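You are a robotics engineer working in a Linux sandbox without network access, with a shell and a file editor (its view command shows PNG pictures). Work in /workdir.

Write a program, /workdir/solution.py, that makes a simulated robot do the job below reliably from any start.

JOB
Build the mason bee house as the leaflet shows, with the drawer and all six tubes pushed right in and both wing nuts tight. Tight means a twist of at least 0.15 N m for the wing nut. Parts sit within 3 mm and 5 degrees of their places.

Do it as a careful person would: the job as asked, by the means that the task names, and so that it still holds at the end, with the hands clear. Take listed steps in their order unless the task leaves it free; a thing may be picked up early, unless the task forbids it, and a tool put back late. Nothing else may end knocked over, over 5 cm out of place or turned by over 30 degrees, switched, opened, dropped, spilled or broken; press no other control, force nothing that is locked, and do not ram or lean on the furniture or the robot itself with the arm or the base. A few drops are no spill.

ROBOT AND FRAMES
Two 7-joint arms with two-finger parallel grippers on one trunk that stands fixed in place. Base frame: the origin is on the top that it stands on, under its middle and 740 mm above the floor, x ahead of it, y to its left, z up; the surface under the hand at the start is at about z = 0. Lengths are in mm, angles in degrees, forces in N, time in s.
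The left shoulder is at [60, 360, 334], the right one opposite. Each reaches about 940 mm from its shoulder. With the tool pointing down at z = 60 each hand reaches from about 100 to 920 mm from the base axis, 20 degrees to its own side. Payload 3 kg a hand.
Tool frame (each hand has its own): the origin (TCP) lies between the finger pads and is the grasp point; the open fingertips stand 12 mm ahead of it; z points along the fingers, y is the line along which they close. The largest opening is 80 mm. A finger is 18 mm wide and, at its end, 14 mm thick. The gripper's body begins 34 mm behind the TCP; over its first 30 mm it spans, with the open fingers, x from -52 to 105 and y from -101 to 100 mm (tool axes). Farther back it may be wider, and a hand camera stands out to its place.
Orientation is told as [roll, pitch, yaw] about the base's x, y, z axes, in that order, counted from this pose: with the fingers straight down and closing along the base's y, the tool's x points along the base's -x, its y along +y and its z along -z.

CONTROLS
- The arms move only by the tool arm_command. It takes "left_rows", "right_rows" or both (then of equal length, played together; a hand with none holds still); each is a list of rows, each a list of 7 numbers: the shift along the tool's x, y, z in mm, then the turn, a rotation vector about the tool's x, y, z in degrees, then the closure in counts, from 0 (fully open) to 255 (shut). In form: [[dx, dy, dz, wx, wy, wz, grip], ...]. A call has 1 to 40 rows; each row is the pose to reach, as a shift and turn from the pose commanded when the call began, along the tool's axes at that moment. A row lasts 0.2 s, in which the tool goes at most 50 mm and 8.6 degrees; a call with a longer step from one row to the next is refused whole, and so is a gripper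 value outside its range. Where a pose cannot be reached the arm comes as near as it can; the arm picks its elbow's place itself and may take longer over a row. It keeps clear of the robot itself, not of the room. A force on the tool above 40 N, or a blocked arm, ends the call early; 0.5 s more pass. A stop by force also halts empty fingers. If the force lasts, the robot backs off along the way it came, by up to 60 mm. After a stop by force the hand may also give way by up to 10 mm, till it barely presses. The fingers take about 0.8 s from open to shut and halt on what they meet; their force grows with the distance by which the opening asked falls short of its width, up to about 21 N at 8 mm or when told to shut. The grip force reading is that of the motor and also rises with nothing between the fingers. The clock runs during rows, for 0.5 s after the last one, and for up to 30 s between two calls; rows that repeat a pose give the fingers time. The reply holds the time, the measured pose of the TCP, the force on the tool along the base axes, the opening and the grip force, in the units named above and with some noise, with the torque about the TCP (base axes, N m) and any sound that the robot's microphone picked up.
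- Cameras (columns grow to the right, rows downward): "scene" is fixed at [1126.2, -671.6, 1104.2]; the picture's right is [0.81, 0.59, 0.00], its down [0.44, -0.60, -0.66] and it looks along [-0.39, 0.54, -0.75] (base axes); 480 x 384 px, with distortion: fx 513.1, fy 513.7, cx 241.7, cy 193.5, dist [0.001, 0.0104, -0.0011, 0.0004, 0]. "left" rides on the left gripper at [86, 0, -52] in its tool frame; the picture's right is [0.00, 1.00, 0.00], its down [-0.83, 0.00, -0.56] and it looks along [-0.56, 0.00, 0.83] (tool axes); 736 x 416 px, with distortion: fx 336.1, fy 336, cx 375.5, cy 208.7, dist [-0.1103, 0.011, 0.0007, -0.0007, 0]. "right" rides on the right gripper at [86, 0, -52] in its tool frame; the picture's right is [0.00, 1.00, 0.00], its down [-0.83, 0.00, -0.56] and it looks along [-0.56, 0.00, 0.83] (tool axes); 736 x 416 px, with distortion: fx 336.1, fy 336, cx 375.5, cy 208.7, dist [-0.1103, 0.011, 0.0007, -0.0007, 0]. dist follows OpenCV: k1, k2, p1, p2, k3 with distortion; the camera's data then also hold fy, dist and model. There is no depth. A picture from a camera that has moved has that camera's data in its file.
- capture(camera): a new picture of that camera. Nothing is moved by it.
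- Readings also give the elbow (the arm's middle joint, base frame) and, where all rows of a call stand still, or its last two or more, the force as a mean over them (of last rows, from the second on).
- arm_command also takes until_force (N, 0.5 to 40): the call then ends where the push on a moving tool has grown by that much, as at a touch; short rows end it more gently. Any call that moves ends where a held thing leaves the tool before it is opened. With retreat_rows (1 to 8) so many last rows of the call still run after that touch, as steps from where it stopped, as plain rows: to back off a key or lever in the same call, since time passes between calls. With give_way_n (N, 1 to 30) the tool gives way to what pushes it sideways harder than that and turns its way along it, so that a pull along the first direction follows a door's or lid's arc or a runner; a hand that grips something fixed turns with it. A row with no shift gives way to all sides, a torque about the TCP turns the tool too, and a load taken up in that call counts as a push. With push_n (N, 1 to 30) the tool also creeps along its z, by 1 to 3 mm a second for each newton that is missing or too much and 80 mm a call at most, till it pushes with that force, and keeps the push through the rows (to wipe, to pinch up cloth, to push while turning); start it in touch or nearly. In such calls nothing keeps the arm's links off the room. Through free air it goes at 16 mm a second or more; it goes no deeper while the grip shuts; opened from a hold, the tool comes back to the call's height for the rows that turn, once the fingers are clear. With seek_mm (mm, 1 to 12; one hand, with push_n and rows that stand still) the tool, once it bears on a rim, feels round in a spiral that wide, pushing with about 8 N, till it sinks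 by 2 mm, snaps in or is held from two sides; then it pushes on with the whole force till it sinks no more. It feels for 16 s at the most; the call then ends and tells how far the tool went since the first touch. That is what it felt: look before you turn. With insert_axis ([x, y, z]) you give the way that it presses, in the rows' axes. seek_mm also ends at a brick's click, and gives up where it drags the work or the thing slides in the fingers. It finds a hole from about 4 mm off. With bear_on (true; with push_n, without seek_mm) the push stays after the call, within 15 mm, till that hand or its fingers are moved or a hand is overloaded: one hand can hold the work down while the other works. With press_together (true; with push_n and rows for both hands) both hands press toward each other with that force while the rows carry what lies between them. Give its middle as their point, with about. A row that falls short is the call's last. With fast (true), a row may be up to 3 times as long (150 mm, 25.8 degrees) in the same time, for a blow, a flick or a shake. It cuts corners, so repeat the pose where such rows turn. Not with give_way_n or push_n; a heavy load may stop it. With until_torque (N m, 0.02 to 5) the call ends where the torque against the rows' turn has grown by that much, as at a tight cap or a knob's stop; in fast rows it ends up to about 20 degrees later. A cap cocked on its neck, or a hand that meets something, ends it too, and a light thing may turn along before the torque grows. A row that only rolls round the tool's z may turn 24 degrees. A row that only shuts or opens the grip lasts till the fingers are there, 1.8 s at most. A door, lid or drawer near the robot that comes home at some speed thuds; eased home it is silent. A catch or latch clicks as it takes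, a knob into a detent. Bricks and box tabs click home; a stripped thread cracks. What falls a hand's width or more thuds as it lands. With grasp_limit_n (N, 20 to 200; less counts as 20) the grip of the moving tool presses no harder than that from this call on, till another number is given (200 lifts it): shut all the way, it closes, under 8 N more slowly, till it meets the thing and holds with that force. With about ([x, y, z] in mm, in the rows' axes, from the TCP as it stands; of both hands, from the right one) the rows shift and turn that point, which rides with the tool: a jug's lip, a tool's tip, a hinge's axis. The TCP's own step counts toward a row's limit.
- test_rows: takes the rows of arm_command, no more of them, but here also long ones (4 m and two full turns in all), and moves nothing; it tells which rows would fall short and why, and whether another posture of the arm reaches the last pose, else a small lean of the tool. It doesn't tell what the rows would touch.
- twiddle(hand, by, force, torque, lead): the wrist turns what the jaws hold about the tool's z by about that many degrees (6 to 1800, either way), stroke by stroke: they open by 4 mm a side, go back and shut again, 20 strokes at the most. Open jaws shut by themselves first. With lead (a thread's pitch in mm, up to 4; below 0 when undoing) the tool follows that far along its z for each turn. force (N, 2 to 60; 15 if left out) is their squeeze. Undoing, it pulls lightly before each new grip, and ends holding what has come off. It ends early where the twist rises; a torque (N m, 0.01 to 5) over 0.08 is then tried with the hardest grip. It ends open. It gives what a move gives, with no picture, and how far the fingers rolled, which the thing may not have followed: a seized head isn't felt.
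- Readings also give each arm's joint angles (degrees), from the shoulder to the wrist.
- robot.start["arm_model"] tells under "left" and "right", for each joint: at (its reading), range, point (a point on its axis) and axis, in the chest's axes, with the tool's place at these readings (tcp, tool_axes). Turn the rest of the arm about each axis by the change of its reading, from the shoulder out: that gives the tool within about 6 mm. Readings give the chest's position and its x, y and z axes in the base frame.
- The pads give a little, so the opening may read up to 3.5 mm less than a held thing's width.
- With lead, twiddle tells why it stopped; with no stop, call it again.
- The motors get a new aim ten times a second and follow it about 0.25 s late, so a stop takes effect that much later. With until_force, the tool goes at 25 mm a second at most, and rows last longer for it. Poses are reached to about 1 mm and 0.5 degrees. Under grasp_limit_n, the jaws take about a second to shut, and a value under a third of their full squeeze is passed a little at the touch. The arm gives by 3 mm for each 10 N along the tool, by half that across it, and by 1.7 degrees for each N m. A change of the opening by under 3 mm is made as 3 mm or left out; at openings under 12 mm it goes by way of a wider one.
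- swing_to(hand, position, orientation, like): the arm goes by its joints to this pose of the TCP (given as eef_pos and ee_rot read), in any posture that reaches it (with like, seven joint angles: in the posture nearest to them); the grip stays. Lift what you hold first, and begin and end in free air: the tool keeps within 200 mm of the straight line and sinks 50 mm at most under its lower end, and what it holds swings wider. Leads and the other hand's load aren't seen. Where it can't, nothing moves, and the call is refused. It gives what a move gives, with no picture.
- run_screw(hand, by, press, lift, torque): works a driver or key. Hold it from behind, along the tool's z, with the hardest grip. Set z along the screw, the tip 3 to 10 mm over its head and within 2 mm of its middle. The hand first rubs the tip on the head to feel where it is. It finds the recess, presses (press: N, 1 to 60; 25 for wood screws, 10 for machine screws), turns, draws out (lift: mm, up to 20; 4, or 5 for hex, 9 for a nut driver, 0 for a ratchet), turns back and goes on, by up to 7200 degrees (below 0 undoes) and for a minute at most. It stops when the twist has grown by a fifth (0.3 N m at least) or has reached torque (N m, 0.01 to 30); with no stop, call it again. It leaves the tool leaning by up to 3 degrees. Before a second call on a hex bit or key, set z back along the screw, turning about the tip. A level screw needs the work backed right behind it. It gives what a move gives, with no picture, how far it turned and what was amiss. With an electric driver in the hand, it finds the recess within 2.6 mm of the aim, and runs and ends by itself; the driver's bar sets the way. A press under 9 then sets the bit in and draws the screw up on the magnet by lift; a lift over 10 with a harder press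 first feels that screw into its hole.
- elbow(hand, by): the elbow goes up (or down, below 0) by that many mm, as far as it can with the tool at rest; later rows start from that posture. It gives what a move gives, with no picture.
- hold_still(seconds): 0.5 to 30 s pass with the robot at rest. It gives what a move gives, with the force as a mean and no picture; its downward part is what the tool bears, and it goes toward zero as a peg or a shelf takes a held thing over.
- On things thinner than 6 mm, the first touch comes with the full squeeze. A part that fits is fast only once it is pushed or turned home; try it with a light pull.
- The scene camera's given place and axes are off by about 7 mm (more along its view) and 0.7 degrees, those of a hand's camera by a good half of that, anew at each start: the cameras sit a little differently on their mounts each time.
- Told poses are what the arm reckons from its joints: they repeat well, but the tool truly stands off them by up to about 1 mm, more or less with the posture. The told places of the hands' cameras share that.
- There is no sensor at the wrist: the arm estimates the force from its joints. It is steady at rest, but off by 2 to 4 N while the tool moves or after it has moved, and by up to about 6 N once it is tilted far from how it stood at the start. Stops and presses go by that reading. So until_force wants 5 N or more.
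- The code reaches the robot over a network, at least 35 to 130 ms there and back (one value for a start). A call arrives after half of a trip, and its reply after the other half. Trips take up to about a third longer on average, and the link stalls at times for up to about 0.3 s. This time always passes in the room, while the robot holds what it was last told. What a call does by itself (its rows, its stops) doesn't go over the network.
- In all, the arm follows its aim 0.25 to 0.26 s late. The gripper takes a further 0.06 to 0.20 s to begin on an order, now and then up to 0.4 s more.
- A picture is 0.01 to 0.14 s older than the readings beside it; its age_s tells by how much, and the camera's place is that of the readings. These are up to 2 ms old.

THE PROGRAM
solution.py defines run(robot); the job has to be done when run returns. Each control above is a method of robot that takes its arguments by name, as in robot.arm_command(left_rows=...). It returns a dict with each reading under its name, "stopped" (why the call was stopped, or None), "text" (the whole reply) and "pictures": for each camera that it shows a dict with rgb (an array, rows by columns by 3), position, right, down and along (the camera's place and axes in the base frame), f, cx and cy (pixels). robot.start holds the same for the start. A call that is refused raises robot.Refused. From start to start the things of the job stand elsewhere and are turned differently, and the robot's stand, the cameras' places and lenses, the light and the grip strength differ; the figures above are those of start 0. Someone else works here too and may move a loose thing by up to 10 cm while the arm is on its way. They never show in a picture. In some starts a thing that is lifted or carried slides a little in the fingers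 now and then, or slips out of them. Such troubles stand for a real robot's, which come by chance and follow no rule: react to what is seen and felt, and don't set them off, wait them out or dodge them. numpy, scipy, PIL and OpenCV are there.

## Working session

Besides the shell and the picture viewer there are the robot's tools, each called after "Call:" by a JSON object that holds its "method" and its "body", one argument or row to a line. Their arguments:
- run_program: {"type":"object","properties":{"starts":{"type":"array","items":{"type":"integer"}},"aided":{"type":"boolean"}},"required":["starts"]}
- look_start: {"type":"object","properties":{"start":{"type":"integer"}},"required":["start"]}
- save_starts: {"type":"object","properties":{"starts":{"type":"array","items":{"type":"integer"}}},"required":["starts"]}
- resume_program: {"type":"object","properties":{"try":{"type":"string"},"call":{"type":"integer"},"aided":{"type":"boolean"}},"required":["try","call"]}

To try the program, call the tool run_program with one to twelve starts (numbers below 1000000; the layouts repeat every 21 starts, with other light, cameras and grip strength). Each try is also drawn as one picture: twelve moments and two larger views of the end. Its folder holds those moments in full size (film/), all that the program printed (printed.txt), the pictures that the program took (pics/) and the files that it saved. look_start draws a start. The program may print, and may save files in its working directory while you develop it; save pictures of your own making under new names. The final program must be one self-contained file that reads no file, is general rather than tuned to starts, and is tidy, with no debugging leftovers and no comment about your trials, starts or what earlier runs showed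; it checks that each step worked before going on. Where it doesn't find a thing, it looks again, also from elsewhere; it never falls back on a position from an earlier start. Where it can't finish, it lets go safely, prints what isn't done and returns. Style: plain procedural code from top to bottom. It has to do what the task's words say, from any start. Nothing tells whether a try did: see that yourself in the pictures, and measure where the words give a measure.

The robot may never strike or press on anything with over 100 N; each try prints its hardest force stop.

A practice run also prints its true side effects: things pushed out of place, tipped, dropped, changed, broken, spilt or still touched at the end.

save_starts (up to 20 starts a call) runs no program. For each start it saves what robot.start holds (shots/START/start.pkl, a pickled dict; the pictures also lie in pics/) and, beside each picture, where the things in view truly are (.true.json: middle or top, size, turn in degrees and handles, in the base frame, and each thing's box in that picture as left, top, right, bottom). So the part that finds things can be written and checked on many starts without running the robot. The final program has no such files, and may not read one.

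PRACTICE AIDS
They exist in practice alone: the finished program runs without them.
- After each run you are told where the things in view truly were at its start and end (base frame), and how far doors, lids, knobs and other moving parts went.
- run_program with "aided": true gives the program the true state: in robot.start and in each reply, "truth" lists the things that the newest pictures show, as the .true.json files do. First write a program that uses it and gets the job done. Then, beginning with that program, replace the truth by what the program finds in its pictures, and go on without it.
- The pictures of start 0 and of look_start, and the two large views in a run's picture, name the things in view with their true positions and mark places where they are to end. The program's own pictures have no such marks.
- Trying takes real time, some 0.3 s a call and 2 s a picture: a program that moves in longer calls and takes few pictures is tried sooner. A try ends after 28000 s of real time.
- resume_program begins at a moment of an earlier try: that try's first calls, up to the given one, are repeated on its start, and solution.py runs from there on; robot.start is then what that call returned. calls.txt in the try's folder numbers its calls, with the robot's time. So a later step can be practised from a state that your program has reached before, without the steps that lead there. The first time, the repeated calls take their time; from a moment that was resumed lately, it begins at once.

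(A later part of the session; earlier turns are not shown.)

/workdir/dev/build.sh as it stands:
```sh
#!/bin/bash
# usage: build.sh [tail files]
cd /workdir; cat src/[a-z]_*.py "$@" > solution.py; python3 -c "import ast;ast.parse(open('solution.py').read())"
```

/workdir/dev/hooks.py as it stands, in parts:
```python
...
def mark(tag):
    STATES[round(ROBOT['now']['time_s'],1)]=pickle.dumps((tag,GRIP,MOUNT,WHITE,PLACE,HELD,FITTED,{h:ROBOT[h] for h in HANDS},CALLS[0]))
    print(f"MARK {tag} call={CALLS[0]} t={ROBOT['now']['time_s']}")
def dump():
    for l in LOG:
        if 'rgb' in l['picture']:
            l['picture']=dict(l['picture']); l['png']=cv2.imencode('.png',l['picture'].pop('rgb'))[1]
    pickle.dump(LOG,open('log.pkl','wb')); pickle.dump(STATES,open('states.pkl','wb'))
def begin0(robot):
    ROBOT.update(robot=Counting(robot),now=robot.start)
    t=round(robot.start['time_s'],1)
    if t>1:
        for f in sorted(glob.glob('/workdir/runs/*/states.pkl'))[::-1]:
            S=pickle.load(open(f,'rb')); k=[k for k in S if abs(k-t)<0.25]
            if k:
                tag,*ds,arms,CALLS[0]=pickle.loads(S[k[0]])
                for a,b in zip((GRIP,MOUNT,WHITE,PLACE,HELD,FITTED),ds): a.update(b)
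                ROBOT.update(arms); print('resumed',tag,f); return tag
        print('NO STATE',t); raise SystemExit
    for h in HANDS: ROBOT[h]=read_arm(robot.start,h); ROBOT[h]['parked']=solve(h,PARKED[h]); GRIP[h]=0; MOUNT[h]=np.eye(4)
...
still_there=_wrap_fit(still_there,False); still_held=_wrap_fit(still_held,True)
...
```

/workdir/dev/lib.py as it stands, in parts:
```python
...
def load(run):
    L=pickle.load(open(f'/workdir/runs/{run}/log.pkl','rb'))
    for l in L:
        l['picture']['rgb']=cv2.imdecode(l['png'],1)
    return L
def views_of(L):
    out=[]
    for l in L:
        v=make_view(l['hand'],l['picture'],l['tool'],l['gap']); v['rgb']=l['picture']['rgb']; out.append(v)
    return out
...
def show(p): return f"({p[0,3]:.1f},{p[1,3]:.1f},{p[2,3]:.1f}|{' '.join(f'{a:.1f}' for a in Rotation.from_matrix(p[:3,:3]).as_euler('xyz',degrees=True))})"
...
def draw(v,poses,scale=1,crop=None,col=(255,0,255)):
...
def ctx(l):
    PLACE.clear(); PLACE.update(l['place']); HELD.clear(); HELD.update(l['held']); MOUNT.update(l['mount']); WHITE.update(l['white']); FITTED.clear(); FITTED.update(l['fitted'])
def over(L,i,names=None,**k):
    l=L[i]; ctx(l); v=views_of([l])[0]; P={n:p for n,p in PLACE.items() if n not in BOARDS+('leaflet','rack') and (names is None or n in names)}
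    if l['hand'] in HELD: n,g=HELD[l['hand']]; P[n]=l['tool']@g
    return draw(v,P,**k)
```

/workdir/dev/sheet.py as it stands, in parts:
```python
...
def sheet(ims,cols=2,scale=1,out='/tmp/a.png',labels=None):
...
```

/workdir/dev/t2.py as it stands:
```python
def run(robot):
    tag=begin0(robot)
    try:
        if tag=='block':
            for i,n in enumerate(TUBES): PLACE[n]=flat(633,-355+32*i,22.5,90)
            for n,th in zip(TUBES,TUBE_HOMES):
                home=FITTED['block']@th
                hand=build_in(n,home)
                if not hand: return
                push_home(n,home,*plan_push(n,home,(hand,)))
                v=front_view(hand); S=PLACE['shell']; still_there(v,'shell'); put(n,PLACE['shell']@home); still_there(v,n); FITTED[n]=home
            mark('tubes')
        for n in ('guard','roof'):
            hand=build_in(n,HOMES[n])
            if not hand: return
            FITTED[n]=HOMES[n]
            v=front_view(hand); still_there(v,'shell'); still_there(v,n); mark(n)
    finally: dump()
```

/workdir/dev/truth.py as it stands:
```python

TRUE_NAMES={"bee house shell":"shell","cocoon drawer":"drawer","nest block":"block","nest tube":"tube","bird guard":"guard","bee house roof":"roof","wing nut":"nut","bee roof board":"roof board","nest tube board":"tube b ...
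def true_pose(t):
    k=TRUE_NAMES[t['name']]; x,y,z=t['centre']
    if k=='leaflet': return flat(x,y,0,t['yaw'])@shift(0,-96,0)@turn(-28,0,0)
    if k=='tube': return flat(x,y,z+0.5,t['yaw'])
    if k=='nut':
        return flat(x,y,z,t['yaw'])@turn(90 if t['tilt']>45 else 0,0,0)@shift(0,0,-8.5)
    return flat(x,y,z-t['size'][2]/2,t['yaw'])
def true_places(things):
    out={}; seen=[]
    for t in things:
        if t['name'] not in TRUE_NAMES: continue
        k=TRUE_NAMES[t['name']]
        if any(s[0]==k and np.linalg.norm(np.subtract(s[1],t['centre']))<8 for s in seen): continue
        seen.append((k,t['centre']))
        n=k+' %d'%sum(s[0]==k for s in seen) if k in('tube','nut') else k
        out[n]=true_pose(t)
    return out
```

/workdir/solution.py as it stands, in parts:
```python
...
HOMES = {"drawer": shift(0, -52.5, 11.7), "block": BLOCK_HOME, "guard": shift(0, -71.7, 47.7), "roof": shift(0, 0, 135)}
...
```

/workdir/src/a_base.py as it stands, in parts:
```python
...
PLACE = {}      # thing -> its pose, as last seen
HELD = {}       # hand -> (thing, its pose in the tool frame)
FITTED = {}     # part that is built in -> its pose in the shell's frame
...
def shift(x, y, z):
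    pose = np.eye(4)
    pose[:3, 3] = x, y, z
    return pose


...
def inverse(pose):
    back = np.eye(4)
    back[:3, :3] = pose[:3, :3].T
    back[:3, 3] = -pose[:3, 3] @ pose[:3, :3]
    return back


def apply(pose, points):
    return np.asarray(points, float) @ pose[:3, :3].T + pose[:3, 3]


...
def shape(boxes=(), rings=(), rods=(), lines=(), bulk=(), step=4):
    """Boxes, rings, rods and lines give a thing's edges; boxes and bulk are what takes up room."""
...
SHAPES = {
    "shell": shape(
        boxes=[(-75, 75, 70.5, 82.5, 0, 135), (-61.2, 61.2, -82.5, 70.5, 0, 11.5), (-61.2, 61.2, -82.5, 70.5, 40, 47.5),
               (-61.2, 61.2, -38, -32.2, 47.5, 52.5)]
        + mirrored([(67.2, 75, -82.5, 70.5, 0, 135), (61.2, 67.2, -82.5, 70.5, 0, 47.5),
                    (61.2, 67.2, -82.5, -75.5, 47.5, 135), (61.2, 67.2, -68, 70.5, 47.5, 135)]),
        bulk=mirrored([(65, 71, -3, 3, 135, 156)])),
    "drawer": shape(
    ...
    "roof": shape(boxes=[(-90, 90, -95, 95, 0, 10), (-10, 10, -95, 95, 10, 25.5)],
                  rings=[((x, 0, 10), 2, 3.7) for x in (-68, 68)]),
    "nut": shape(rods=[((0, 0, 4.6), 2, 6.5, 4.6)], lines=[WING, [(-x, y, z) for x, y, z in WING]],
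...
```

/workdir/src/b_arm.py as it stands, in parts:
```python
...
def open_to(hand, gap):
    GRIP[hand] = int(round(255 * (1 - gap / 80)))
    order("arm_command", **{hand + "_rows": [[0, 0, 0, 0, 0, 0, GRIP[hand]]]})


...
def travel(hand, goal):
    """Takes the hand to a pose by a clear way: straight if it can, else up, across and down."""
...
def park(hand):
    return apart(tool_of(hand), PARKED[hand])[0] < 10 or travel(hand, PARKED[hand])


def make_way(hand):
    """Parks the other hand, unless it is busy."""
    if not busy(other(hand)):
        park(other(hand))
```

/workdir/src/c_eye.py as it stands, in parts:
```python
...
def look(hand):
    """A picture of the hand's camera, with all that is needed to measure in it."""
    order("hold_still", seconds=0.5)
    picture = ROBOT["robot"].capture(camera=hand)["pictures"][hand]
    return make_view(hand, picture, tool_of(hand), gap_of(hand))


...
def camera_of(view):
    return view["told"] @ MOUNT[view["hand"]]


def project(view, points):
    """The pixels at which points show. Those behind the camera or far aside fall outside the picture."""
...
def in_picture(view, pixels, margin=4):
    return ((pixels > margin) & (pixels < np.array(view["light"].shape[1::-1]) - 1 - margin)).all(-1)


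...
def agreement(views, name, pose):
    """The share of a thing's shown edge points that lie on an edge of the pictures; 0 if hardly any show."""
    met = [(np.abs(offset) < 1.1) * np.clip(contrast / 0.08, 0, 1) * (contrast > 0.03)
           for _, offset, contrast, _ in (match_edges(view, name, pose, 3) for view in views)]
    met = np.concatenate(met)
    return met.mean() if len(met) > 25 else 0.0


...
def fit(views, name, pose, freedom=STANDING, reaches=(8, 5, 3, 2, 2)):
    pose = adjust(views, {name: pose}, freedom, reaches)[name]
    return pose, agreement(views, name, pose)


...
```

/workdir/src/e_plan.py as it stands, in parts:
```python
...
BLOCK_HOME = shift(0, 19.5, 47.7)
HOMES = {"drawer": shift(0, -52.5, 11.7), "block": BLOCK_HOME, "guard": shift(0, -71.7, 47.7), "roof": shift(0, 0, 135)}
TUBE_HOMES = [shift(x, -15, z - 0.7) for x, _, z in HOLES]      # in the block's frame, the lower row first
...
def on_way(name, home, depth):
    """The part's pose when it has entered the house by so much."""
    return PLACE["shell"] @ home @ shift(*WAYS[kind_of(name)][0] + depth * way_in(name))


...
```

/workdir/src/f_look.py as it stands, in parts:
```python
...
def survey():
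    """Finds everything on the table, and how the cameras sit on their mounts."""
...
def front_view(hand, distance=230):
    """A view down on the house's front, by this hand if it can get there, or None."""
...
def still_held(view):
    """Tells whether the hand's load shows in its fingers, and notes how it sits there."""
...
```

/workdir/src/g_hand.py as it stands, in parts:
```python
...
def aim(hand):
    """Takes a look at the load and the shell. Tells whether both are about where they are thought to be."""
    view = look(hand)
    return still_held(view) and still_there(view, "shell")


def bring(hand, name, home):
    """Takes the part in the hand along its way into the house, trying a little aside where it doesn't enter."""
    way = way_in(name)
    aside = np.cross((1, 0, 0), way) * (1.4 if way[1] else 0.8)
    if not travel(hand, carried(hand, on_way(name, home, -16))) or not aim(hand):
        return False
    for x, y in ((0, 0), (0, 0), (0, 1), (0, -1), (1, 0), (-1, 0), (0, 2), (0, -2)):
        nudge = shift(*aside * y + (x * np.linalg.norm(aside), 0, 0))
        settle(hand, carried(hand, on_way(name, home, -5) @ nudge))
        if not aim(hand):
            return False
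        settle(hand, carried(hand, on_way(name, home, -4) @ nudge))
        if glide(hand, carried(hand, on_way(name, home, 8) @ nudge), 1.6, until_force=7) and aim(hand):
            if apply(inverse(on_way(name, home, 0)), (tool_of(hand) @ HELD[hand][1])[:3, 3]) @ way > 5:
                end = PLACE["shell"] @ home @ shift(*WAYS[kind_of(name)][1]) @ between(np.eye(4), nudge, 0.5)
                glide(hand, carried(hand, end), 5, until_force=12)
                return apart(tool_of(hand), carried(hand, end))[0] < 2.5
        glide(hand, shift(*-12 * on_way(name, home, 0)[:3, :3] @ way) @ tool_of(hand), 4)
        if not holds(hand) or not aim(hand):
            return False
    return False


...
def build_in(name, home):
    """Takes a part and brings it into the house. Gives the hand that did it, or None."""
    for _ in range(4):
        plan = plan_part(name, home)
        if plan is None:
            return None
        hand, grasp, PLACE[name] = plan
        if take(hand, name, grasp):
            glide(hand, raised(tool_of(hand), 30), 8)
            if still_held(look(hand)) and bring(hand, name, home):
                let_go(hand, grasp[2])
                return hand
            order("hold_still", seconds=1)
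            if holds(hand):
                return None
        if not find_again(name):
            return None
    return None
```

View /workdir/start0/pics/000_scene.png

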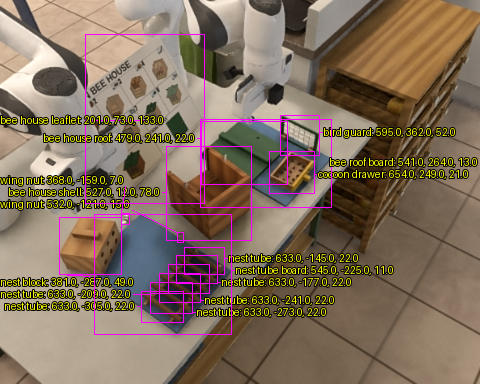

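```bash
cd /workdir && tail -50 runs/013_start10/printed.txt; tail -5 runs/013_start10/calls.txt; for s in $(seq 0 20); do python3 - <<EOF
import json,glob
th=[]
for f in glob.glob('/workdir/shots/$s/pics/*.true.json'): th+=json.load(open(f))['things']
seen=set(); out=[]
for t in th:
    if t['name'] in('wing nut','bee house shell'):
        k=(t['name'],tuple(t['centre']))
        if k in seen: continue
        seen.add(k); out.append(f"{t['name'][-5:]} {[round(c) for c in t['centre']]} y{t['yaw']:.0f} t{t['tilt']:.0f}")
print($s,' | '.join(sorted(out)))
EOF
done
```

```text
bring(right,tube 3) -> True c284
push_home(tube 3,right) -> True c290
  v17 shell (-3.7,10.5,0.4|0.0 -0.5 3.9) 0.88
  v17 tube 3 (0.1,-3.9,0.0|0.0 -0.0 -0.5) 0.83
  v18 tube 4 (1.9,-1.2,-0.1|-0.0 0.0 0.1) 0.87
  v19 held tube 4 (0.6,0.6,-1.8|0.5 -0.0 1.1) 0.97
  v20 held tube 4 (-0.3,0.2,0.0|1.5 0.0 -0.2) 0.98
  v20 shell (0.7,-0.2,-0.2|0.3 -0.2 -0.1) 0.72
  v21 held tube 4 (0.0,0.0,-0.0|0.0 0.0 -0.1) 0.98
  v21 shell (0.3,-0.0,-0.2|-0.1 -0.0 -0.1) 0.73
  v22 held tube 4 (0.1,0.1,0.4|0.4 0.0 -0.2) 0.98
  v22 shell (-0.3,-0.4,-0.1|-0.2 0.0 0.0) 0.75
bring(right,tube 4) -> True c331
push_home(tube 4,right) -> True c337
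  v23 shell (-0.4,0.6,0.5|0.1 0.1 0.1) 0.87
  v23 tube 4 (-3.2,2.0,-0.0|-0.0 -0.0 3.5) 0.66
  v24 tube 5 (2.2,-1.2,0.1|0.0 0.0 0.2) 0.89
  v25 held tube 5 (0.4,0.8,-2.5|0.8 -0.0 0.8) 0.95
  v26 held tube 5 (-0.7,0.3,0.6|0.9 0.0 -0.1) 0.98
  v26 shell (0.4,-0.4,-0.2|0.1 -0.0 -0.0) 0.69
  v27 held tube 5 (0.0,0.0,0.4|0.3 0.0 -0.1) 0.96
  v27 shell (-0.3,0.0,0.0|-0.0 0.1 0.0) 0.68
  v28 held tube 5 (0.2,0.3,-0.1|0.4 0.0 -0.1) 0.97
  v28 shell (1.7,1.9,0.3|0.5 -0.3 -1.2) 0.50
bring(right,tube 5) -> True c378
push_home(tube 5,right) -> True c384
  v29 shell (-1.6,1.6,0.0|-0.4 0.2 1.2) 0.86
  v29 tube 5 (1.5,-0.2,-0.0|0.0 0.0 -2.4) 0.63
  v30 tube 6 (2.0,-1.1,0.1|0.0 0.0 0.2) 0.90
  v31 held tube 6 (0.4,1.1,-2.2|0.8 -0.0 0.9) 0.97
  v32 held tube 6 (-0.1,-0.6,-3.7|-2.0 -0.0 -0.5) 0.98
  v32 shell (0.1,-0.6,-0.3|-0.1 0.1 0.1) 0.73
  v33 held tube 6 (-0.3,-0.0,-0.0|-0.3 -0.0 -0.1) 0.98
  v33 shell (-0.5,-0.2,-0.1|0.0 0.3 0.1) 0.72
  v34 held tube 6 (0.1,0.3,0.9|0.3 0.0 0.0) 0.95
  v34 shell (0.2,0.1,0.1|-0.1 -0.1 -0.0) 0.72
bring(right,tube 6) -> True c425
push_home(tube 6,right) -> True c431
  v35 shell (0.3,0.5,0.2|0.0 -0.2 -0.2) 0.86
  v35 tube 6 (5.0,0.1,-0.0|0.0 0.0 -5.9) 0.46
MARK tubes call=434 t=572.0
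  v36 guard (1.5,0.1,-0.0|-0.1 -0.1 -0.3) 0.72
  v37 held guard (1.2,-0.2,1.9|-0.6 0.0 0.5) 0.92
  v38 held guard (0.7,0.8,-4.5|0.2 0.1 -0.1) 0.95
  v38 shell (-0.8,-0.7,-0.7|-0.1 0.1 0.1) 0.84
  v39 held guard (-0.6,-0.2,0.1|0.0 0.2 0.0) 0.97
  v39 shell (0.0,-0.1,0.0|-0.1 -0.0 0.0) 0.83
  v40 held guard (0.0,-0.0,-1.0|-0.1 -0.3 0.0) 0.96
  v40 shell (-0.0,0.1,0.0|-0.1 0.0 0.0) 0.85
bring(left,guard) -> False c474
471 620.0 s arm_command
472 621.1 s hold_still
473 621.1 s capture
474 625.3 s arm_command
475 626.9 s hold_still
0 g nut [368, -159, 7] y114 t90 | g nut [532, -121, 15] y128 t90 | shell [527, 12, 78] y-100 t0
1 g nut [508, -59, 7] y80 t90 | shell [542, 73, 78] y-100 t0
2 g nut [386, -234, 7] y117 t84 | g nut [487, -240, 15] y93 t90 | shell [483, -67, 78] y94 t0
3 g nut [356, -114, 7] y-173 t90 | g nut [519, -94, 15] y140 t90 | shell [476, 63, 78] y79 t0
4 g nut [443, -112, 15] y-124 t90 | g nut [500, -105, 16] y90 t0 | shell [522, 69, 78] y96 t0
5 g nut [429, -83, 15] y-18 t90 | g nut [500, -105, 16] y90 t0 | shell [468, 43, 78] y-105 t0
6 g nut [384, -248, 7] y137 t85 | g nut [509, -224, 15] y-27 t90 | shell [499, -98, 78] y98 t0
7 g nut [345, -202, 7] y-170 t90 | g nut [515, -148, 7] y122 t90 | shell [469, -31, 78] y84 t0
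8 g nut [350, -179, 7] y-39 t90 | g nut [478, -180, 15] y-44 t90 | shell [504, -30, 78] y-73 t0
9 g nut [418, -174, 15] y-91 t90 | g nut [475, -144, 7] y-19 t90 | shell [479, -21, 78] y77 t0
10 g nut [406, -196, 15] y-39 t90 | g nut [550, -142, 7] y7 t90 | shell [478, -36, 78] y93 t0
11 g nut [430, -105, 16] y90 t0 | g nut [500, -105, 16] y90 t0 | shell [526, 54, 78] y-24 t0
12 g nut [443, -94, 15] y-123 t90 | g nut [527, -56, 7] y118 t90 | shell [475, 60, 78] y90 t0
13 g nut [426, -91, 15] y160 t90 | g nut [530, -72, 15] y92 t90 | shell [519, 51, 78] y84 t0
14 g nut [516, -78, 15] y-73 t90 | shell [492, 62, 78] y-154 t0
15 g nut [350, -187, 7] y163 t90 | g nut [525, -192, 15] y10 t90 | shell [467, -57, 78] y7 t0
16 g nut [407, -201, 15] y28 t90 | g nut [550, -144, 7] y55 t90 | shell [514, -22, 78] y84 t0
17 g nut [430, -105, 16] y90 t0 | g nut [501, -78, 15] y68 t90 | shell [520, 59, 78] y-158 t0
18 g nut [230, -67, 15] y-107 t90 | g nut [322, -153, 15] y173 t90 | shell [417, -22, 78] y43 t0
19 g nut [464, -215, 15] y87 t90 | g nut [500, -205, 16] y90 t0 | shell [477, -46, 78] y14 t0
20 g nut [374, -169, 7] y56 t90 | g nut [512, -177, 15] y134 t90 | shell [523, -35, 78] y94 t0
```

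View /workdir/runs/013_start10/film.png

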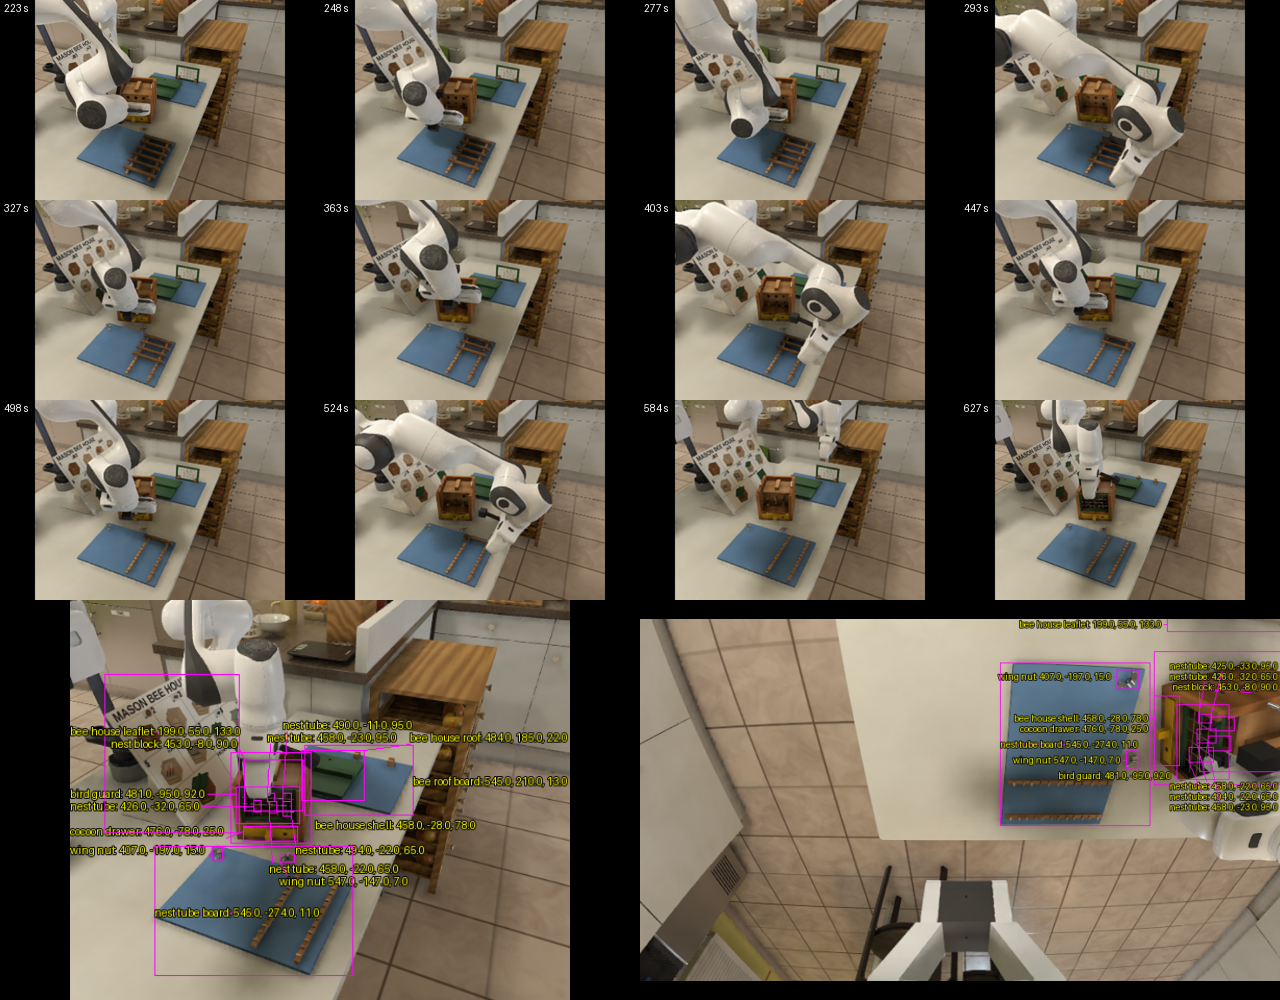

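```bash
cd /workdir && sed -i 's/return apart(tool_of(hand), carried(hand, end))\[0\] < 2.5/return apart(tool_of(hand), carried(hand, end))[0] < 8/' src/g_hand.py && dev/build.sh dev/hooks.py dev/t2.py
```

```text
(no output)
```

Call:
{"method": "resume_program", "body": {
  "try": "013_start10",
  "call": 434
}}

```text
start 10: the program ran to its end; ended at 573 s after 0 calls; force stops 0; side effects: none; picture: runs/014_start10/film.png
truly, at the start (base frame, mm): bee house shell middle [478.0, -36.0, 78.0], turned 93.0 degrees; cocoon drawer middle [665.0, 136.0, 21.0], turned -109.0 degrees; nest block middle [399.0, -319.0, 50.0], turned -56.0 degrees; nest tube middle [633.0, -355.0, 22.0], turned 90.0 degrees; nest tube middle [633.0, -323.0, 22.0], turned 90.0 degrees; nest tube middle [633.0, -291.0, 22.0], turned 90.0 degrees; nest tube middle [633.0, -259.0, 22.0], turned 90.0 degrees; nest tube middle [633.0, -227.0, 22.0], turned 90.0 degrees; nest tube middle [633.0, -195.0, 22.0], turned 90.0 degrees; bird guard middle [595.0, 310.0, 52.0], turned 180.0 degrees; bee house roof middle [484.0, 185.0, 22.0], turned 90.0 degrees; wing nut middle [550.0, -142.0, 7.0], turned 7.0 degrees; wing nut middle [406.0, -196.0, 15.0], turned -39.0 degrees; nest tube board middle [545.0, -275.0, 11.0], turned 90.0 degrees; bee house leaflet middle [199.0, 55.0, 133.0], turned 92.0 degrees; bee roof board middle [545.0, 210.0, 13.0], turned 90.0 degrees
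truly, at the end (base frame, mm): bee house shell middle [440.0, 21.0, 78.0], turned 28.0 degrees; cocoon drawer middle [465.0, -27.0, 25.0], turned 28.0 degrees; nest block middle [431.0, 40.0, 90.0], turned 28.0 degrees; nest tube middle [408.0, 11.0, 65.0], turned 28.0 degrees; nest tube middle [636.0, -321.0, 22.0], turned -89.0 degrees; nest tube middle [688.0, -289.0, 20.0], turned 86.0 degrees; nest tube middle [408.0, 11.0, 95.0], turned 29.0 degrees; nest tube middle [438.0, 27.0, 95.0], turned 29.0 degrees; nest tube middle [507.0, -69.0, 37.0], turned 3.0 degrees; bird guard middle [602.0, 335.0, 52.0], turned 173.0 degrees; bee house roof middle [478.0, 223.0, 22.0], turned 84.0 degrees; wing nut middle [547.0, -147.0, 7.0], turned 11.0 degrees; wing nut middle [407.0, -197.0, 15.0], turned -38.0 degrees; nest tube board middle [545.0, -274.0, 11.0], turned 90.0 degrees; kitchen scale middle [280.0, 700.0, 169.0], turned -90.0 degrees; bee house leaflet middle [199.0, 55.0, 133.0], turned 92.0 degrees
NO STATE 573.4
```

```bash
cd /workdir && cat > dev/t3.py <<'EOF'
def run(robot):
    tag=begin0(robot)
    try:
        if not tag:
            survey(); mark('survey')
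        n='roof'
        hand=build_in(n,HOMES[n])
        if not hand: return
        FITTED[n]=HOMES[n]
        v=front_view(hand); still_there(v,'shell'); still_there(v,n); park(hand); mark(n)
    finally: dump()
EOF
sed -i 's/k=\[k for k in S if abs(k-t)<0.25\]/k=[k for k in S if abs(k-t)<0.6]/' dev/hooks.py
dev/build.sh dev/hooks.py dev/t3.py
```

```text
(no output)
```

Call:
{"method": "run_program", "body": {
  "starts": [4]
}}

```text
start 4: the program ran to its end; ended at 85 s after 46 calls; force stops 0; side effects: bee roof is still touched; picture: runs/015_start4/film.png
truly, at the start (base frame, mm): bee house shell middle [522.0, 69.0, 78.0], turned 96.0 degrees; cocoon drawer middle [649.0, 275.0, 21.0], turned 90.0 degrees; nest block middle [397.0, -260.0, 50.0], turned -66.0 degrees; nest tube middle [633.0, -255.0, 22.0], turned 90.0 degrees; nest tube middle [633.0, -223.0, 22.0], turned 90.0 degrees; nest tube middle [633.0, -191.0, 22.0], turned 90.0 degrees; nest tube middle [633.0, -159.0, 22.0], turned 90.0 degrees; nest tube middle [633.0, -127.0, 22.0], turned 90.0 degrees; nest tube middle [633.0, -95.0, 22.0], turned 90.0 degrees; bird guard middle [595.0, 410.0, 52.0], turned -180.0 degrees; bee house roof middle [484.0, 285.0, 22.0], turned 90.0 degrees; wing nut middle [500.0, -105.0, 16.0], turned 90.0 degrees; wing nut middle [443.0, -112.0, 15.0], turned -124.0 degrees; bee roof board middle [545.0, 310.0, 13.0], turned 90.0 degrees; nest tube board middle [545.0, -175.0, 11.0], turned 90.0 degrees; bee house leaflet middle [206.0, -6.0, 133.0], turned 88.0 degrees
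truly, at the end (base frame, mm): bee house shell middle [522.0, 69.0, 78.0], turned 96.0 degrees; cocoon drawer middle [649.0, 275.0, 21.0], turned 90.0 degrees; nest block middle [397.0, -260.0, 50.0], turned -66.0 degrees; nest tube middle [633.0, -255.0, 22.0], turned 90.0 degrees; nest tube middle [633.0, -223.0, 22.0], turned 90.0 degrees; nest tube middle [633.0, -191.0, 22.0], turned 90.0 degrees; nest tube middle [633.0, -159.0, 22.0], turned 90.0 degrees; nest tube middle [633.0, -127.0, 22.0], turned 90.0 degrees; nest tube middle [633.0, -95.0, 22.0], turned 90.0 degrees; bird guard middle [595.0, 410.0, 52.0], turned 180.0 degrees; bee house roof middle [522.0, 68.0, 185.0], turned 97.0 degrees; wing nut middle [500.0, -105.0, 16.0], turned 90.0 degrees; wing nut middle [443.0, -112.0, 15.0], turned -124.0 degrees; nest tube board middle [545.0, -175.0, 11.0], turned 90.0 degrees; bee roof board middle [545.0, 310.0, 13.0], turned 90.0 degrees; bee house leaflet middle [206.0, -6.0, 133.0], turned 88.0 degrees
MARK survey call=25 t=37.6
  v6 roof (0.2,-0.9,0.9|0.1 0.6 -0.1) 0.90
  v7 held roof (0.5,0.5,-0.0|0.1 -0.2 -0.1) 0.84
  v8 held roof (0.1,0.1,0.4|-0.0 -0.0 0.0) 0.87
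  v8 shell LOST(0.0,0.0,0.0|0.0 0.0 0.0) 0.00
bring(left,roof) -> False c45
```

```bash
cd /workdir && cat > /tmp/v.py <<'EOF'
exec(open('/workdir/dev/lib.py').read())
L=load('015_start4')
sheet([over(L,6,['roof']),over(L,7,['roof']),over(L,8,['shell']),cv2.resize(views_of([L[8]])[0]['rgb'][100:308,190:558],None,fx=2,fy=2)],2)
EOF
cat dev/sheet.py; python3 /tmp/v.py
```

```text
import sys,pickle,numpy as np
from PIL import Image,ImageDraw
def sheet(ims,cols=2,scale=1,out='/tmp/a.png',labels=None):
    ims=[Image.fromarray(np.asarray(i)) if not isinstance(i,Image.Image) else i for i in ims]
    w=int(max(i.size[0] for i in ims)*scale);h=int(max(i.size[1] for i in ims)*scale)
    W=Image.new('RGB',(w*cols,h*((len(ims)+cols-1)//cols)))
    for k,i in enumerate(ims):
        i=i.resize((int(i.size[0]*scale),int(i.size[1]*scale)),Image.LANCZOS)
        ImageDraw.Draw(i).text((3,3),str(labels[k] if labels else k),fill=(255,255,0))
        W.paste(i,((k%cols)*w,(k//cols)*h))
    W.save(out)
```

View /tmp/a.png

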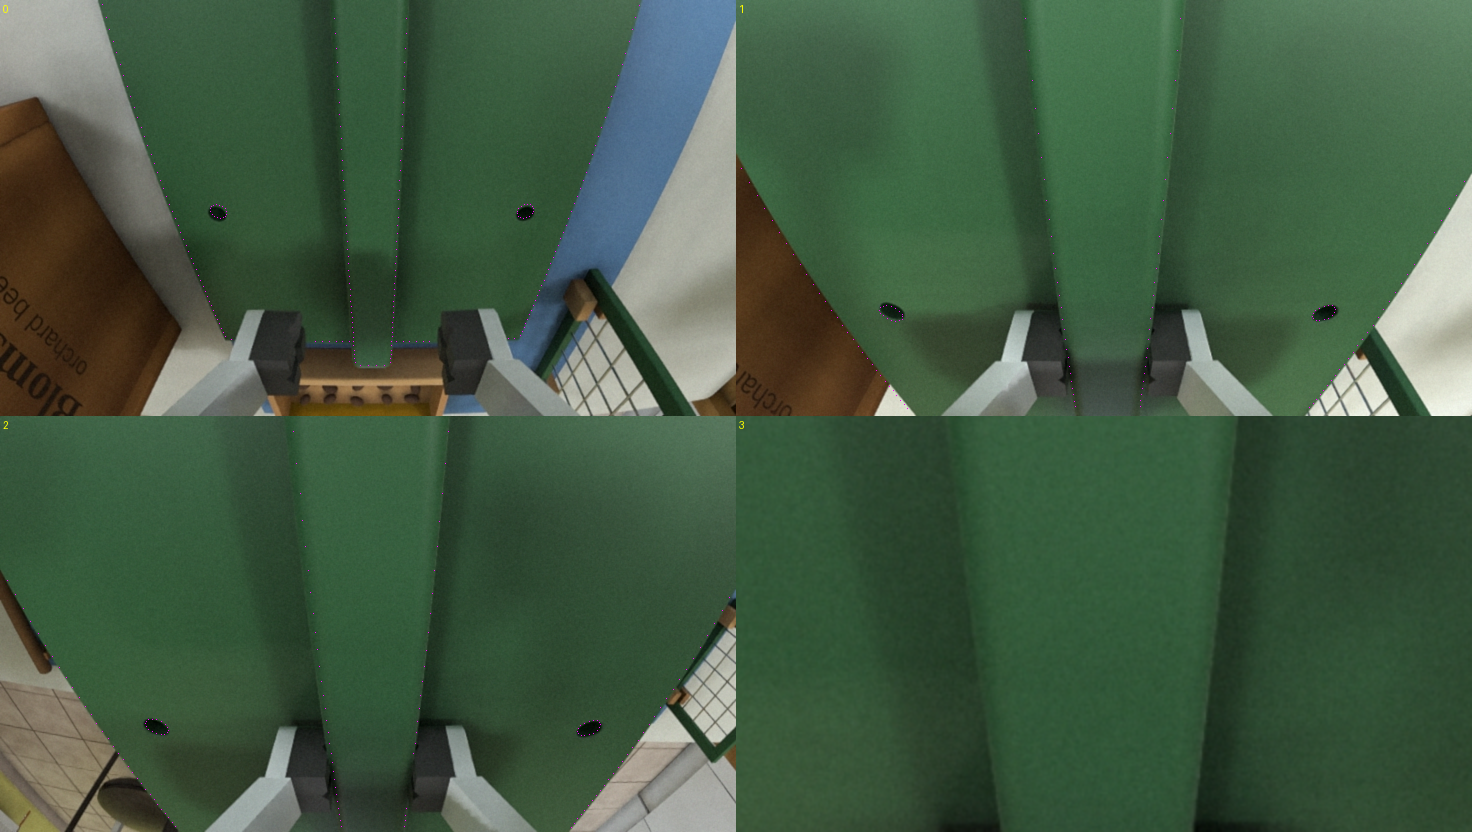

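```bash
cd /workdir && python3 - <<'EOF'
import re
p='src/g_hand.py'; s=open(p).read()
s=s.replace('''    return still_held(view) and still_there(view, "shell")
''','''    return still_held(view) and (HELD[hand][0] == "roof" or still_there(view, "shell"))
''')
s=s.replace('''        hand, grasp, PLACE[name] = plan
        if take''','''        hand, grasp, PLACE[name] = plan
        if name == "roof":
            make_way(hand)
            open_to(hand, 80)
            travel(hand, on_way(name, home, -30) @ grasp[0])
            still_there(look(hand), "shell")
        if take''')
open(p,'w').write(s)
EOF
dev/build.sh dev/hooks.py dev/t3.py
```

```text
(no output)
```

Call:
{"method": "run_program", "body": {
  "starts": [4]
}}

```text
start 4: the program ran to its end; ended at 219 s after 194 calls; force stops 0; side effects: bee roof is still touched; picture: runs/016_start4/film.png
truly, at the start (base frame, mm): bee house shell middle [522.0, 69.0, 78.0], turned 96.0 degrees; cocoon drawer middle [649.0, 275.0, 21.0], turned 90.0 degrees; nest block middle [397.0, -260.0, 50.0], turned -66.0 degrees; nest tube middle [633.0, -255.0, 22.0], turned 90.0 degrees; nest tube middle [633.0, -223.0, 22.0], turned 90.0 degrees; nest tube middle [633.0, -191.0, 22.0], turned 90.0 degrees; nest tube middle [633.0, -159.0, 22.0], turned 90.0 degrees; nest tube middle [633.0, -127.0, 22.0], turned 90.0 degrees; nest tube middle [633.0, -95.0, 22.0], turned 90.0 degrees; bird guard middle [595.0, 410.0, 52.0], turned -180.0 degrees; bee house roof middle [484.0, 285.0, 22.0], turned 90.0 degrees; wing nut middle [500.0, -105.0, 16.0], turned 90.0 degrees; wing nut middle [443.0, -112.0, 15.0], turned -124.0 degrees; bee roof board middle [545.0, 310.0, 13.0], turned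 90.0 degrees; nest tube board middle [545.0, -175.0, 11.0], turned 90.0 degrees; bee house leaflet middle [206.0, -6.0, 133.0], turned 88.0 degrees
truly, at the end (base frame, mm): bee house shell middle [522.0, 69.0, 78.0], turned 96.0 degrees; cocoon drawer middle [649.0, 275.0, 21.0], turned 90.0 degrees; nest block middle [397.0, -260.0, 50.0], turned -66.0 degrees; nest tube middle [633.0, -255.0, 22.0], turned 90.0 degrees; nest tube middle [633.0, -223.0, 22.0], turned 90.0 degrees; nest tube middle [633.0, -191.0, 22.0], turned 90.0 degrees; nest tube middle [633.0, -159.0, 22.0], turned 90.0 degrees; nest tube middle [633.0, -127.0, 22.0], turned 90.0 degrees; nest tube middle [633.0, -95.0, 22.0], turned 90.0 degrees; bird guard middle [595.0, 410.0, 52.0], turned -180.0 degrees; bee house roof middle [524.0, 70.0, 182.0], turned 96.0 degrees; wing nut middle [500.0, -105.0, 16.0], turned 90.0 degrees; wing nut middle [443.0, -112.0, 15.0], turned -124.0 degrees; bee roof board middle [545.0, 310.0, 13.0], turned 90.0 degrees; nest tube board middle [545.0, -175.0, 11.0], turned 90.0 degrees; bee house leaflet middle [206.0, -6.0, 133.0], turned 88.0 degrees
MARK survey call=24 t=36.2
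  v6 shell (0.2,0.3,0.5|0.2 0.2 -0.1) 0.89
  v7 roof (0.4,-1.3,0.6|0.1 0.7 -0.1) 0.88
  v8 held roof (1.1,0.3,0.3|0.0 -0.4 -0.0) 0.85
  v9 held roof (0.3,0.3,0.1|0.0 0.0 0.1) 0.81
  v10 held roof (-0.4,-0.2,-0.3|0.0 -0.0 0.0) 0.86
  STOP c64 left [522.8, 69.0, 181.3] F[1.3, 0.2, -2.3] stopped in row 6 (left hand): the force on the tool changed by as much
  v11 held roof (0.1,0.1,0.4|-0.0 0.1 -0.0) 0.85
  v12 held roof (0.3,0.1,-0.3|-0.0 -0.0 0.0) 0.87
  STOP c82 left [522.4, 69.3, 181.3] F[0.9, 0.0, -1.9] stopped in row 6 (left hand): the force on the tool changed by as much
  v13 held roof (-0.4,-0.2,0.2|0.0 -0.0 0.1) 0.85
  v14 held roof (0.0,-0.1,-0.2|0.0 -0.0 -0.0) 0.87
  STOP c100 left [521.9, 68.8, 181.3] F[0.2, -0.6, -2.4] stopped in row 6 (left hand): the force on the tool changed by as much
  v15 held roof (0.1,-0.0,0.1|0.0 0.0 -0.0) 0.86
  v16 held roof (0.5,0.4,-0.0|-0.0 0.0 0.0) 0.87
  STOP c118 left [524.2, 69.3, 181.3] F[0.9, 0.0, -0.9] stopped in row 5 (left hand): the force on the tool changed by as much
  v17 held roof (-0.4,-0.2,0.2|0.0 -0.0 0.0) 0.87
  v18 held roof (-0.1,-0.1,-0.2|-0.1 0.0 -0.0) 0.85
  STOP c136 left [522.7, 70.3, 181.3] F[1.5, 0.3, -0.9] stopped in row 6 (left hand): the force on the tool changed by as much
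  v19 held roof (-0.1,-0.2,0.1|0.1 -0.1 0.1) 0.84
  v20 held roof (0.4,-0.1,-0.2|-0.1 0.0 -0.0) 0.82
  STOP c154 left [522.5, 68.4, 181.2] F[0.4, 0.7, -1.9] stopped in row 6 (left hand): the force on the tool changed by as much
  v21 held roof (-0.2,0.3,0.0|0.1 0.2 -0.1) 0.85
  v22 held roof (-0.1,-0.1,0.4|-0.1 0.0 0.0) 0.84
  STOP c172 left [521.2, 69.2, 181.3] F[0.5, -0.3, -1.8] stopped in row 6 (left hand): the force on the tool changed by as much
  v23 held roof (0.3,0.3,0.1|0.1 -0.1 0.0) 0.86
  v24 held roof (-0.3,-0.1,-0.1|-0.0 0.0 0.0) 0.87
  STOP c190 left [524.3, 69.7, 181.2] F[0.6, 0.1, -1.1] stopped in row 6 (left hand): the force on the tool changed by as much
  v25 held roof (0.0,0.2,-0.2|-0.0 0.1 -0.1) 0.86
bring(left,roof) -> False c193
```

```bash
cd /workdir && cat > /tmp/v.py <<'EOF'
exec(open('/workdir/dev/lib.py').read())
L=load('016_start4')
ctx(L[7]); S=PLACE['shell']; print(show(S))
for i in (10,11,12,14,16,18,20):
    l=L[i+1]; n,g=l['held']['left']; print(i,show(inverse(S)@L[i]['tool']@g), show(g))
SHAPES['stud']=shape(rods=[((x,0,145.5),2,3,10.5) for x in (-68,68)],bulk=[(-1,1,-1,1,0,1)])
v=views_of([L[6]])[0]; del PLACE['shell']
ims=[draw(v,{'shell':S})]
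for x in (-68,68):
    px=project(v,apply(S,(x,0,146)))
    ims.append(draw(v,{'stud':S},scale=8,crop=(px[0]-46,px[1]-26,92,52)))
v=views_of([L[10]])[0]; ctx(L[11]); R=v['tool']@HELD['left'][1]
for x in (-68,68):
    px=project(v,apply(R,(x,0,10)))
    ims.append(draw(v,{'roof':R},scale=8,crop=(px[0]-46,px[1]-26,92,52)))
sheet(ims,2)
EOF
python3 /tmp/v.py
```

```text
(521.5,69.1,1.1|0.2 0.2 96.3)
10 (0.3,-0.4,161.0|-0.3 -0.0 0.1) (0.7,0.5,23.6|-179.9 0.1 90.1)
11 (-0.2,0.3,168.9|0.4 0.1 0.1) (0.7,0.7,23.2|-179.9 0.0 90.1)
12 (-0.1,0.2,160.6|-0.0 0.4 -0.4) (0.8,0.9,23.5|-179.9 0.0 90.1)
14 (0.6,1.1,160.9|-0.2 -0.2 -0.2) (0.6,0.6,23.5|-179.9 0.1 90.1)
16 (0.6,-0.7,161.1|-0.0 -0.0 0.1) (1.0,1.2,23.5|-179.9 0.0 90.1)
18 (-0.1,0.5,160.5|-0.2 0.2 -0.2) (0.7,0.6,23.5|-180.0 0.0 90.1)
20 (-0.7,0.8,160.8|-0.0 -0.0 -0.1) (0.4,0.9,23.6|-179.9 0.0 90.0)
```

View /tmp/a.png

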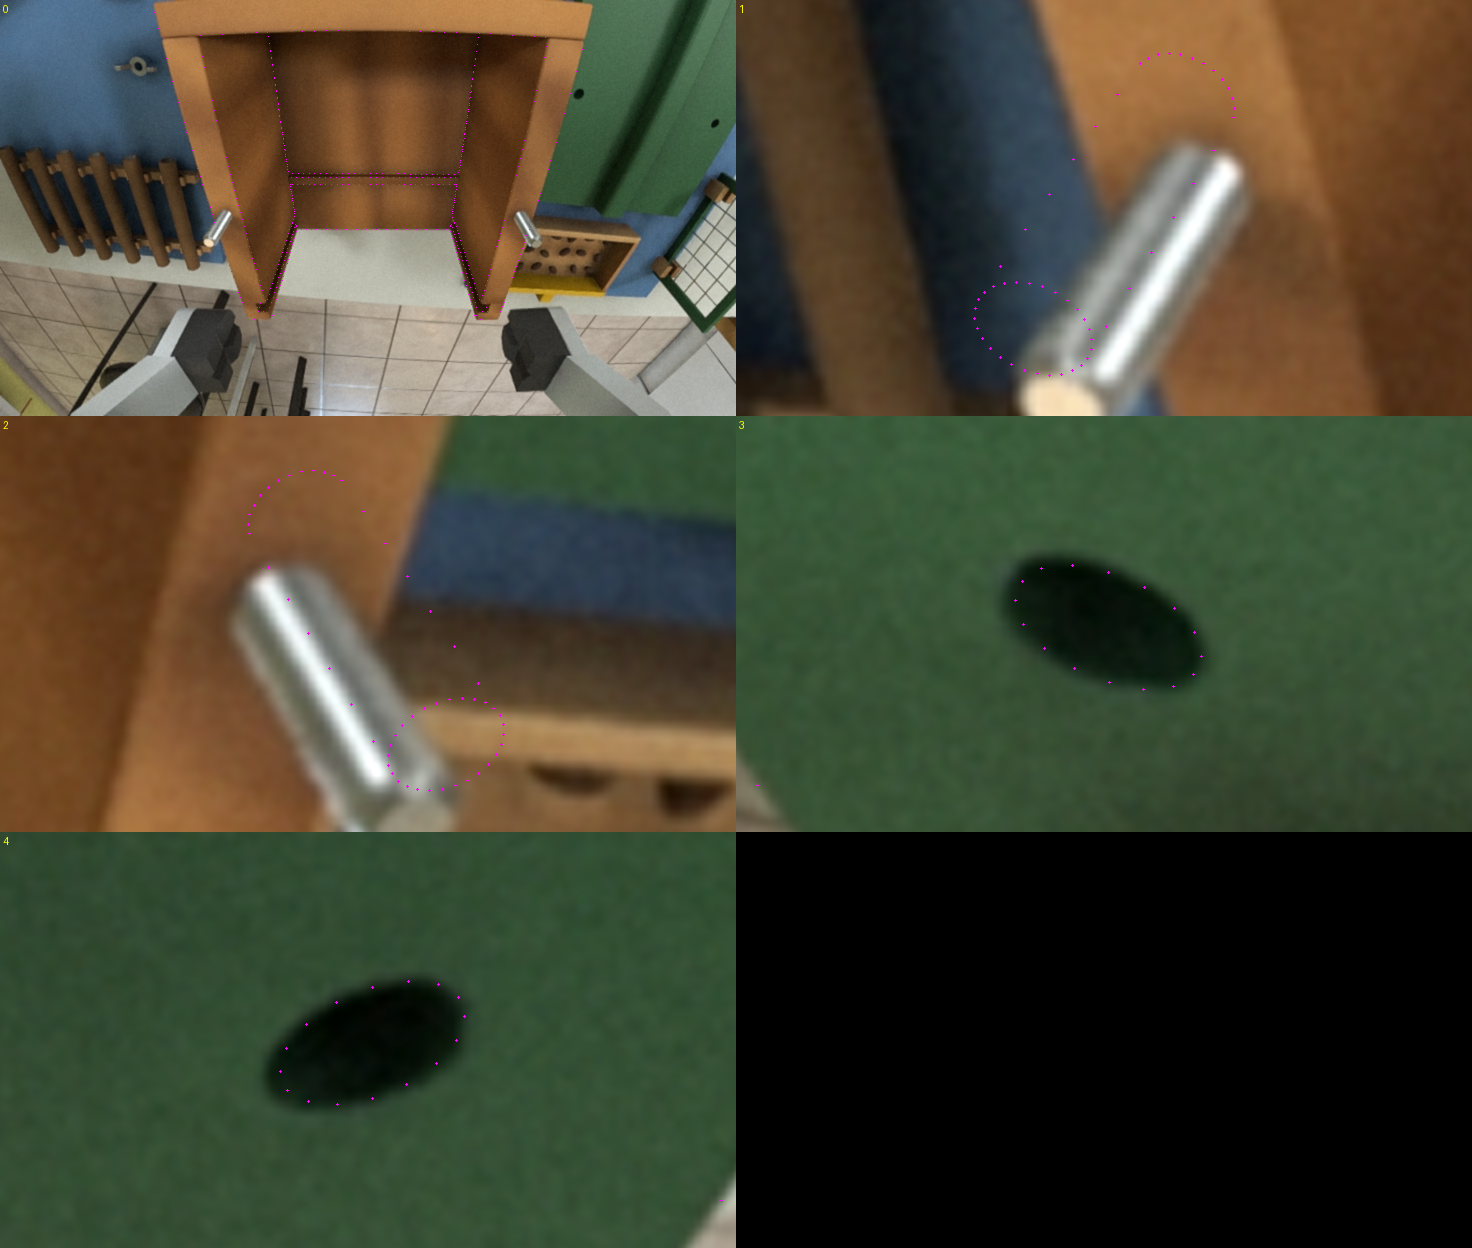

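```bash
cd /workdir && cat > /tmp/v.py <<'EOF'
exec(open('/workdir/dev/lib.py').read())
SHAPES['stud']=shape(rods=[((0,0,10.5),2,3,10.5)],bulk=[(-1,1,-1,1,0,1)])
ims=[]
for run in ('016_start4','010_start10','009_start9'):
    L=load(run)
    for i in range(6,len(L)-1):
        ctx(L[i+1]); HELD.clear(); HELD.update(L[i]['held'])
        if 'shell' not in PLACE: continue
        S=PLACE['shell']; v=views_of([L[i]])[0]
        if agreement([v],'shell',S)<0.7: continue
        del PLACE['shell']
        for x in (-68,68):
            px=project(v,apply(S,(x,-7.5,146)))
            if not in_picture(v,px,30) or np.linalg.norm(camera_of(v)[:3,3]-apply(S,(x,-7.5,146)))>260: continue
            p,sc=fit([v],'stud',S@shift(x,-7.5,135),(3,3,0.1,0.1,0.1,0.1),(4,3,2,2))
            print(run,i,show(inverse(S)@p),round(sc,2))
            if len(ims)<12 and i%2==0: ims.append(draw(v,{'stud':S@shift(x,-7.5,135)},scale=5,crop=(px[0]-36,px[1]-36,72,72)))
sheet(ims,4)
EOF
python3 /tmp/v.py
```

```text
016_start4 6 (-68.7,-6.5,135.0|-0.0 -0.0 -0.0) 0.58
016_start4 6 (68.6,-6.8,135.0|0.0 -0.0 -0.0) 0.76
010_start10 11 (-67.3,-7.4,135.0|0.0 0.0 0.0) 0.53
010_start10 11 (67.1,-6.9,135.0|-0.0 0.0 0.0) 0.72
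010_start10 16 (-68.0,-7.5,135.0|0.0 0.0 0.0) 0.0
010_start10 16 (68.0,-7.5,135.0|0.0 0.0 0.0) 0.0
010_start10 17 (-68.0,-7.5,135.0|0.0 0.0 0.0) 0.0
010_start10 17 (68.0,-7.5,135.0|0.0 0.0 0.0) 0.0
```

View /tmp/a.png

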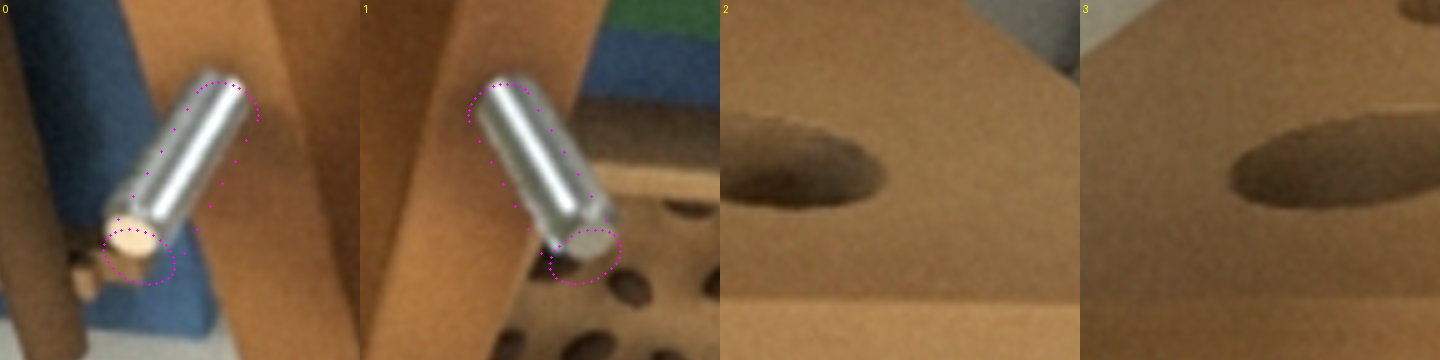

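```bash
cd /workdir && sed -i 's/bulk=mirrored(\[(65, 71, -3, 3, 135, 156)\])/bulk=mirrored([(65, 71, -9, -3, 135, 156)])/; s/rings=\[((x, 0, 10), 2, 3.7)/rings=[((x, 0, 10), 2, 4)/' src/a_base.py && sed -i 's/"roof": shift(0, 0, 135)/"roof": shift(0, -6, 135)/' src/e_plan.py && dev/build.sh dev/hooks.py dev/t3.py
```

```text
(no output)
```

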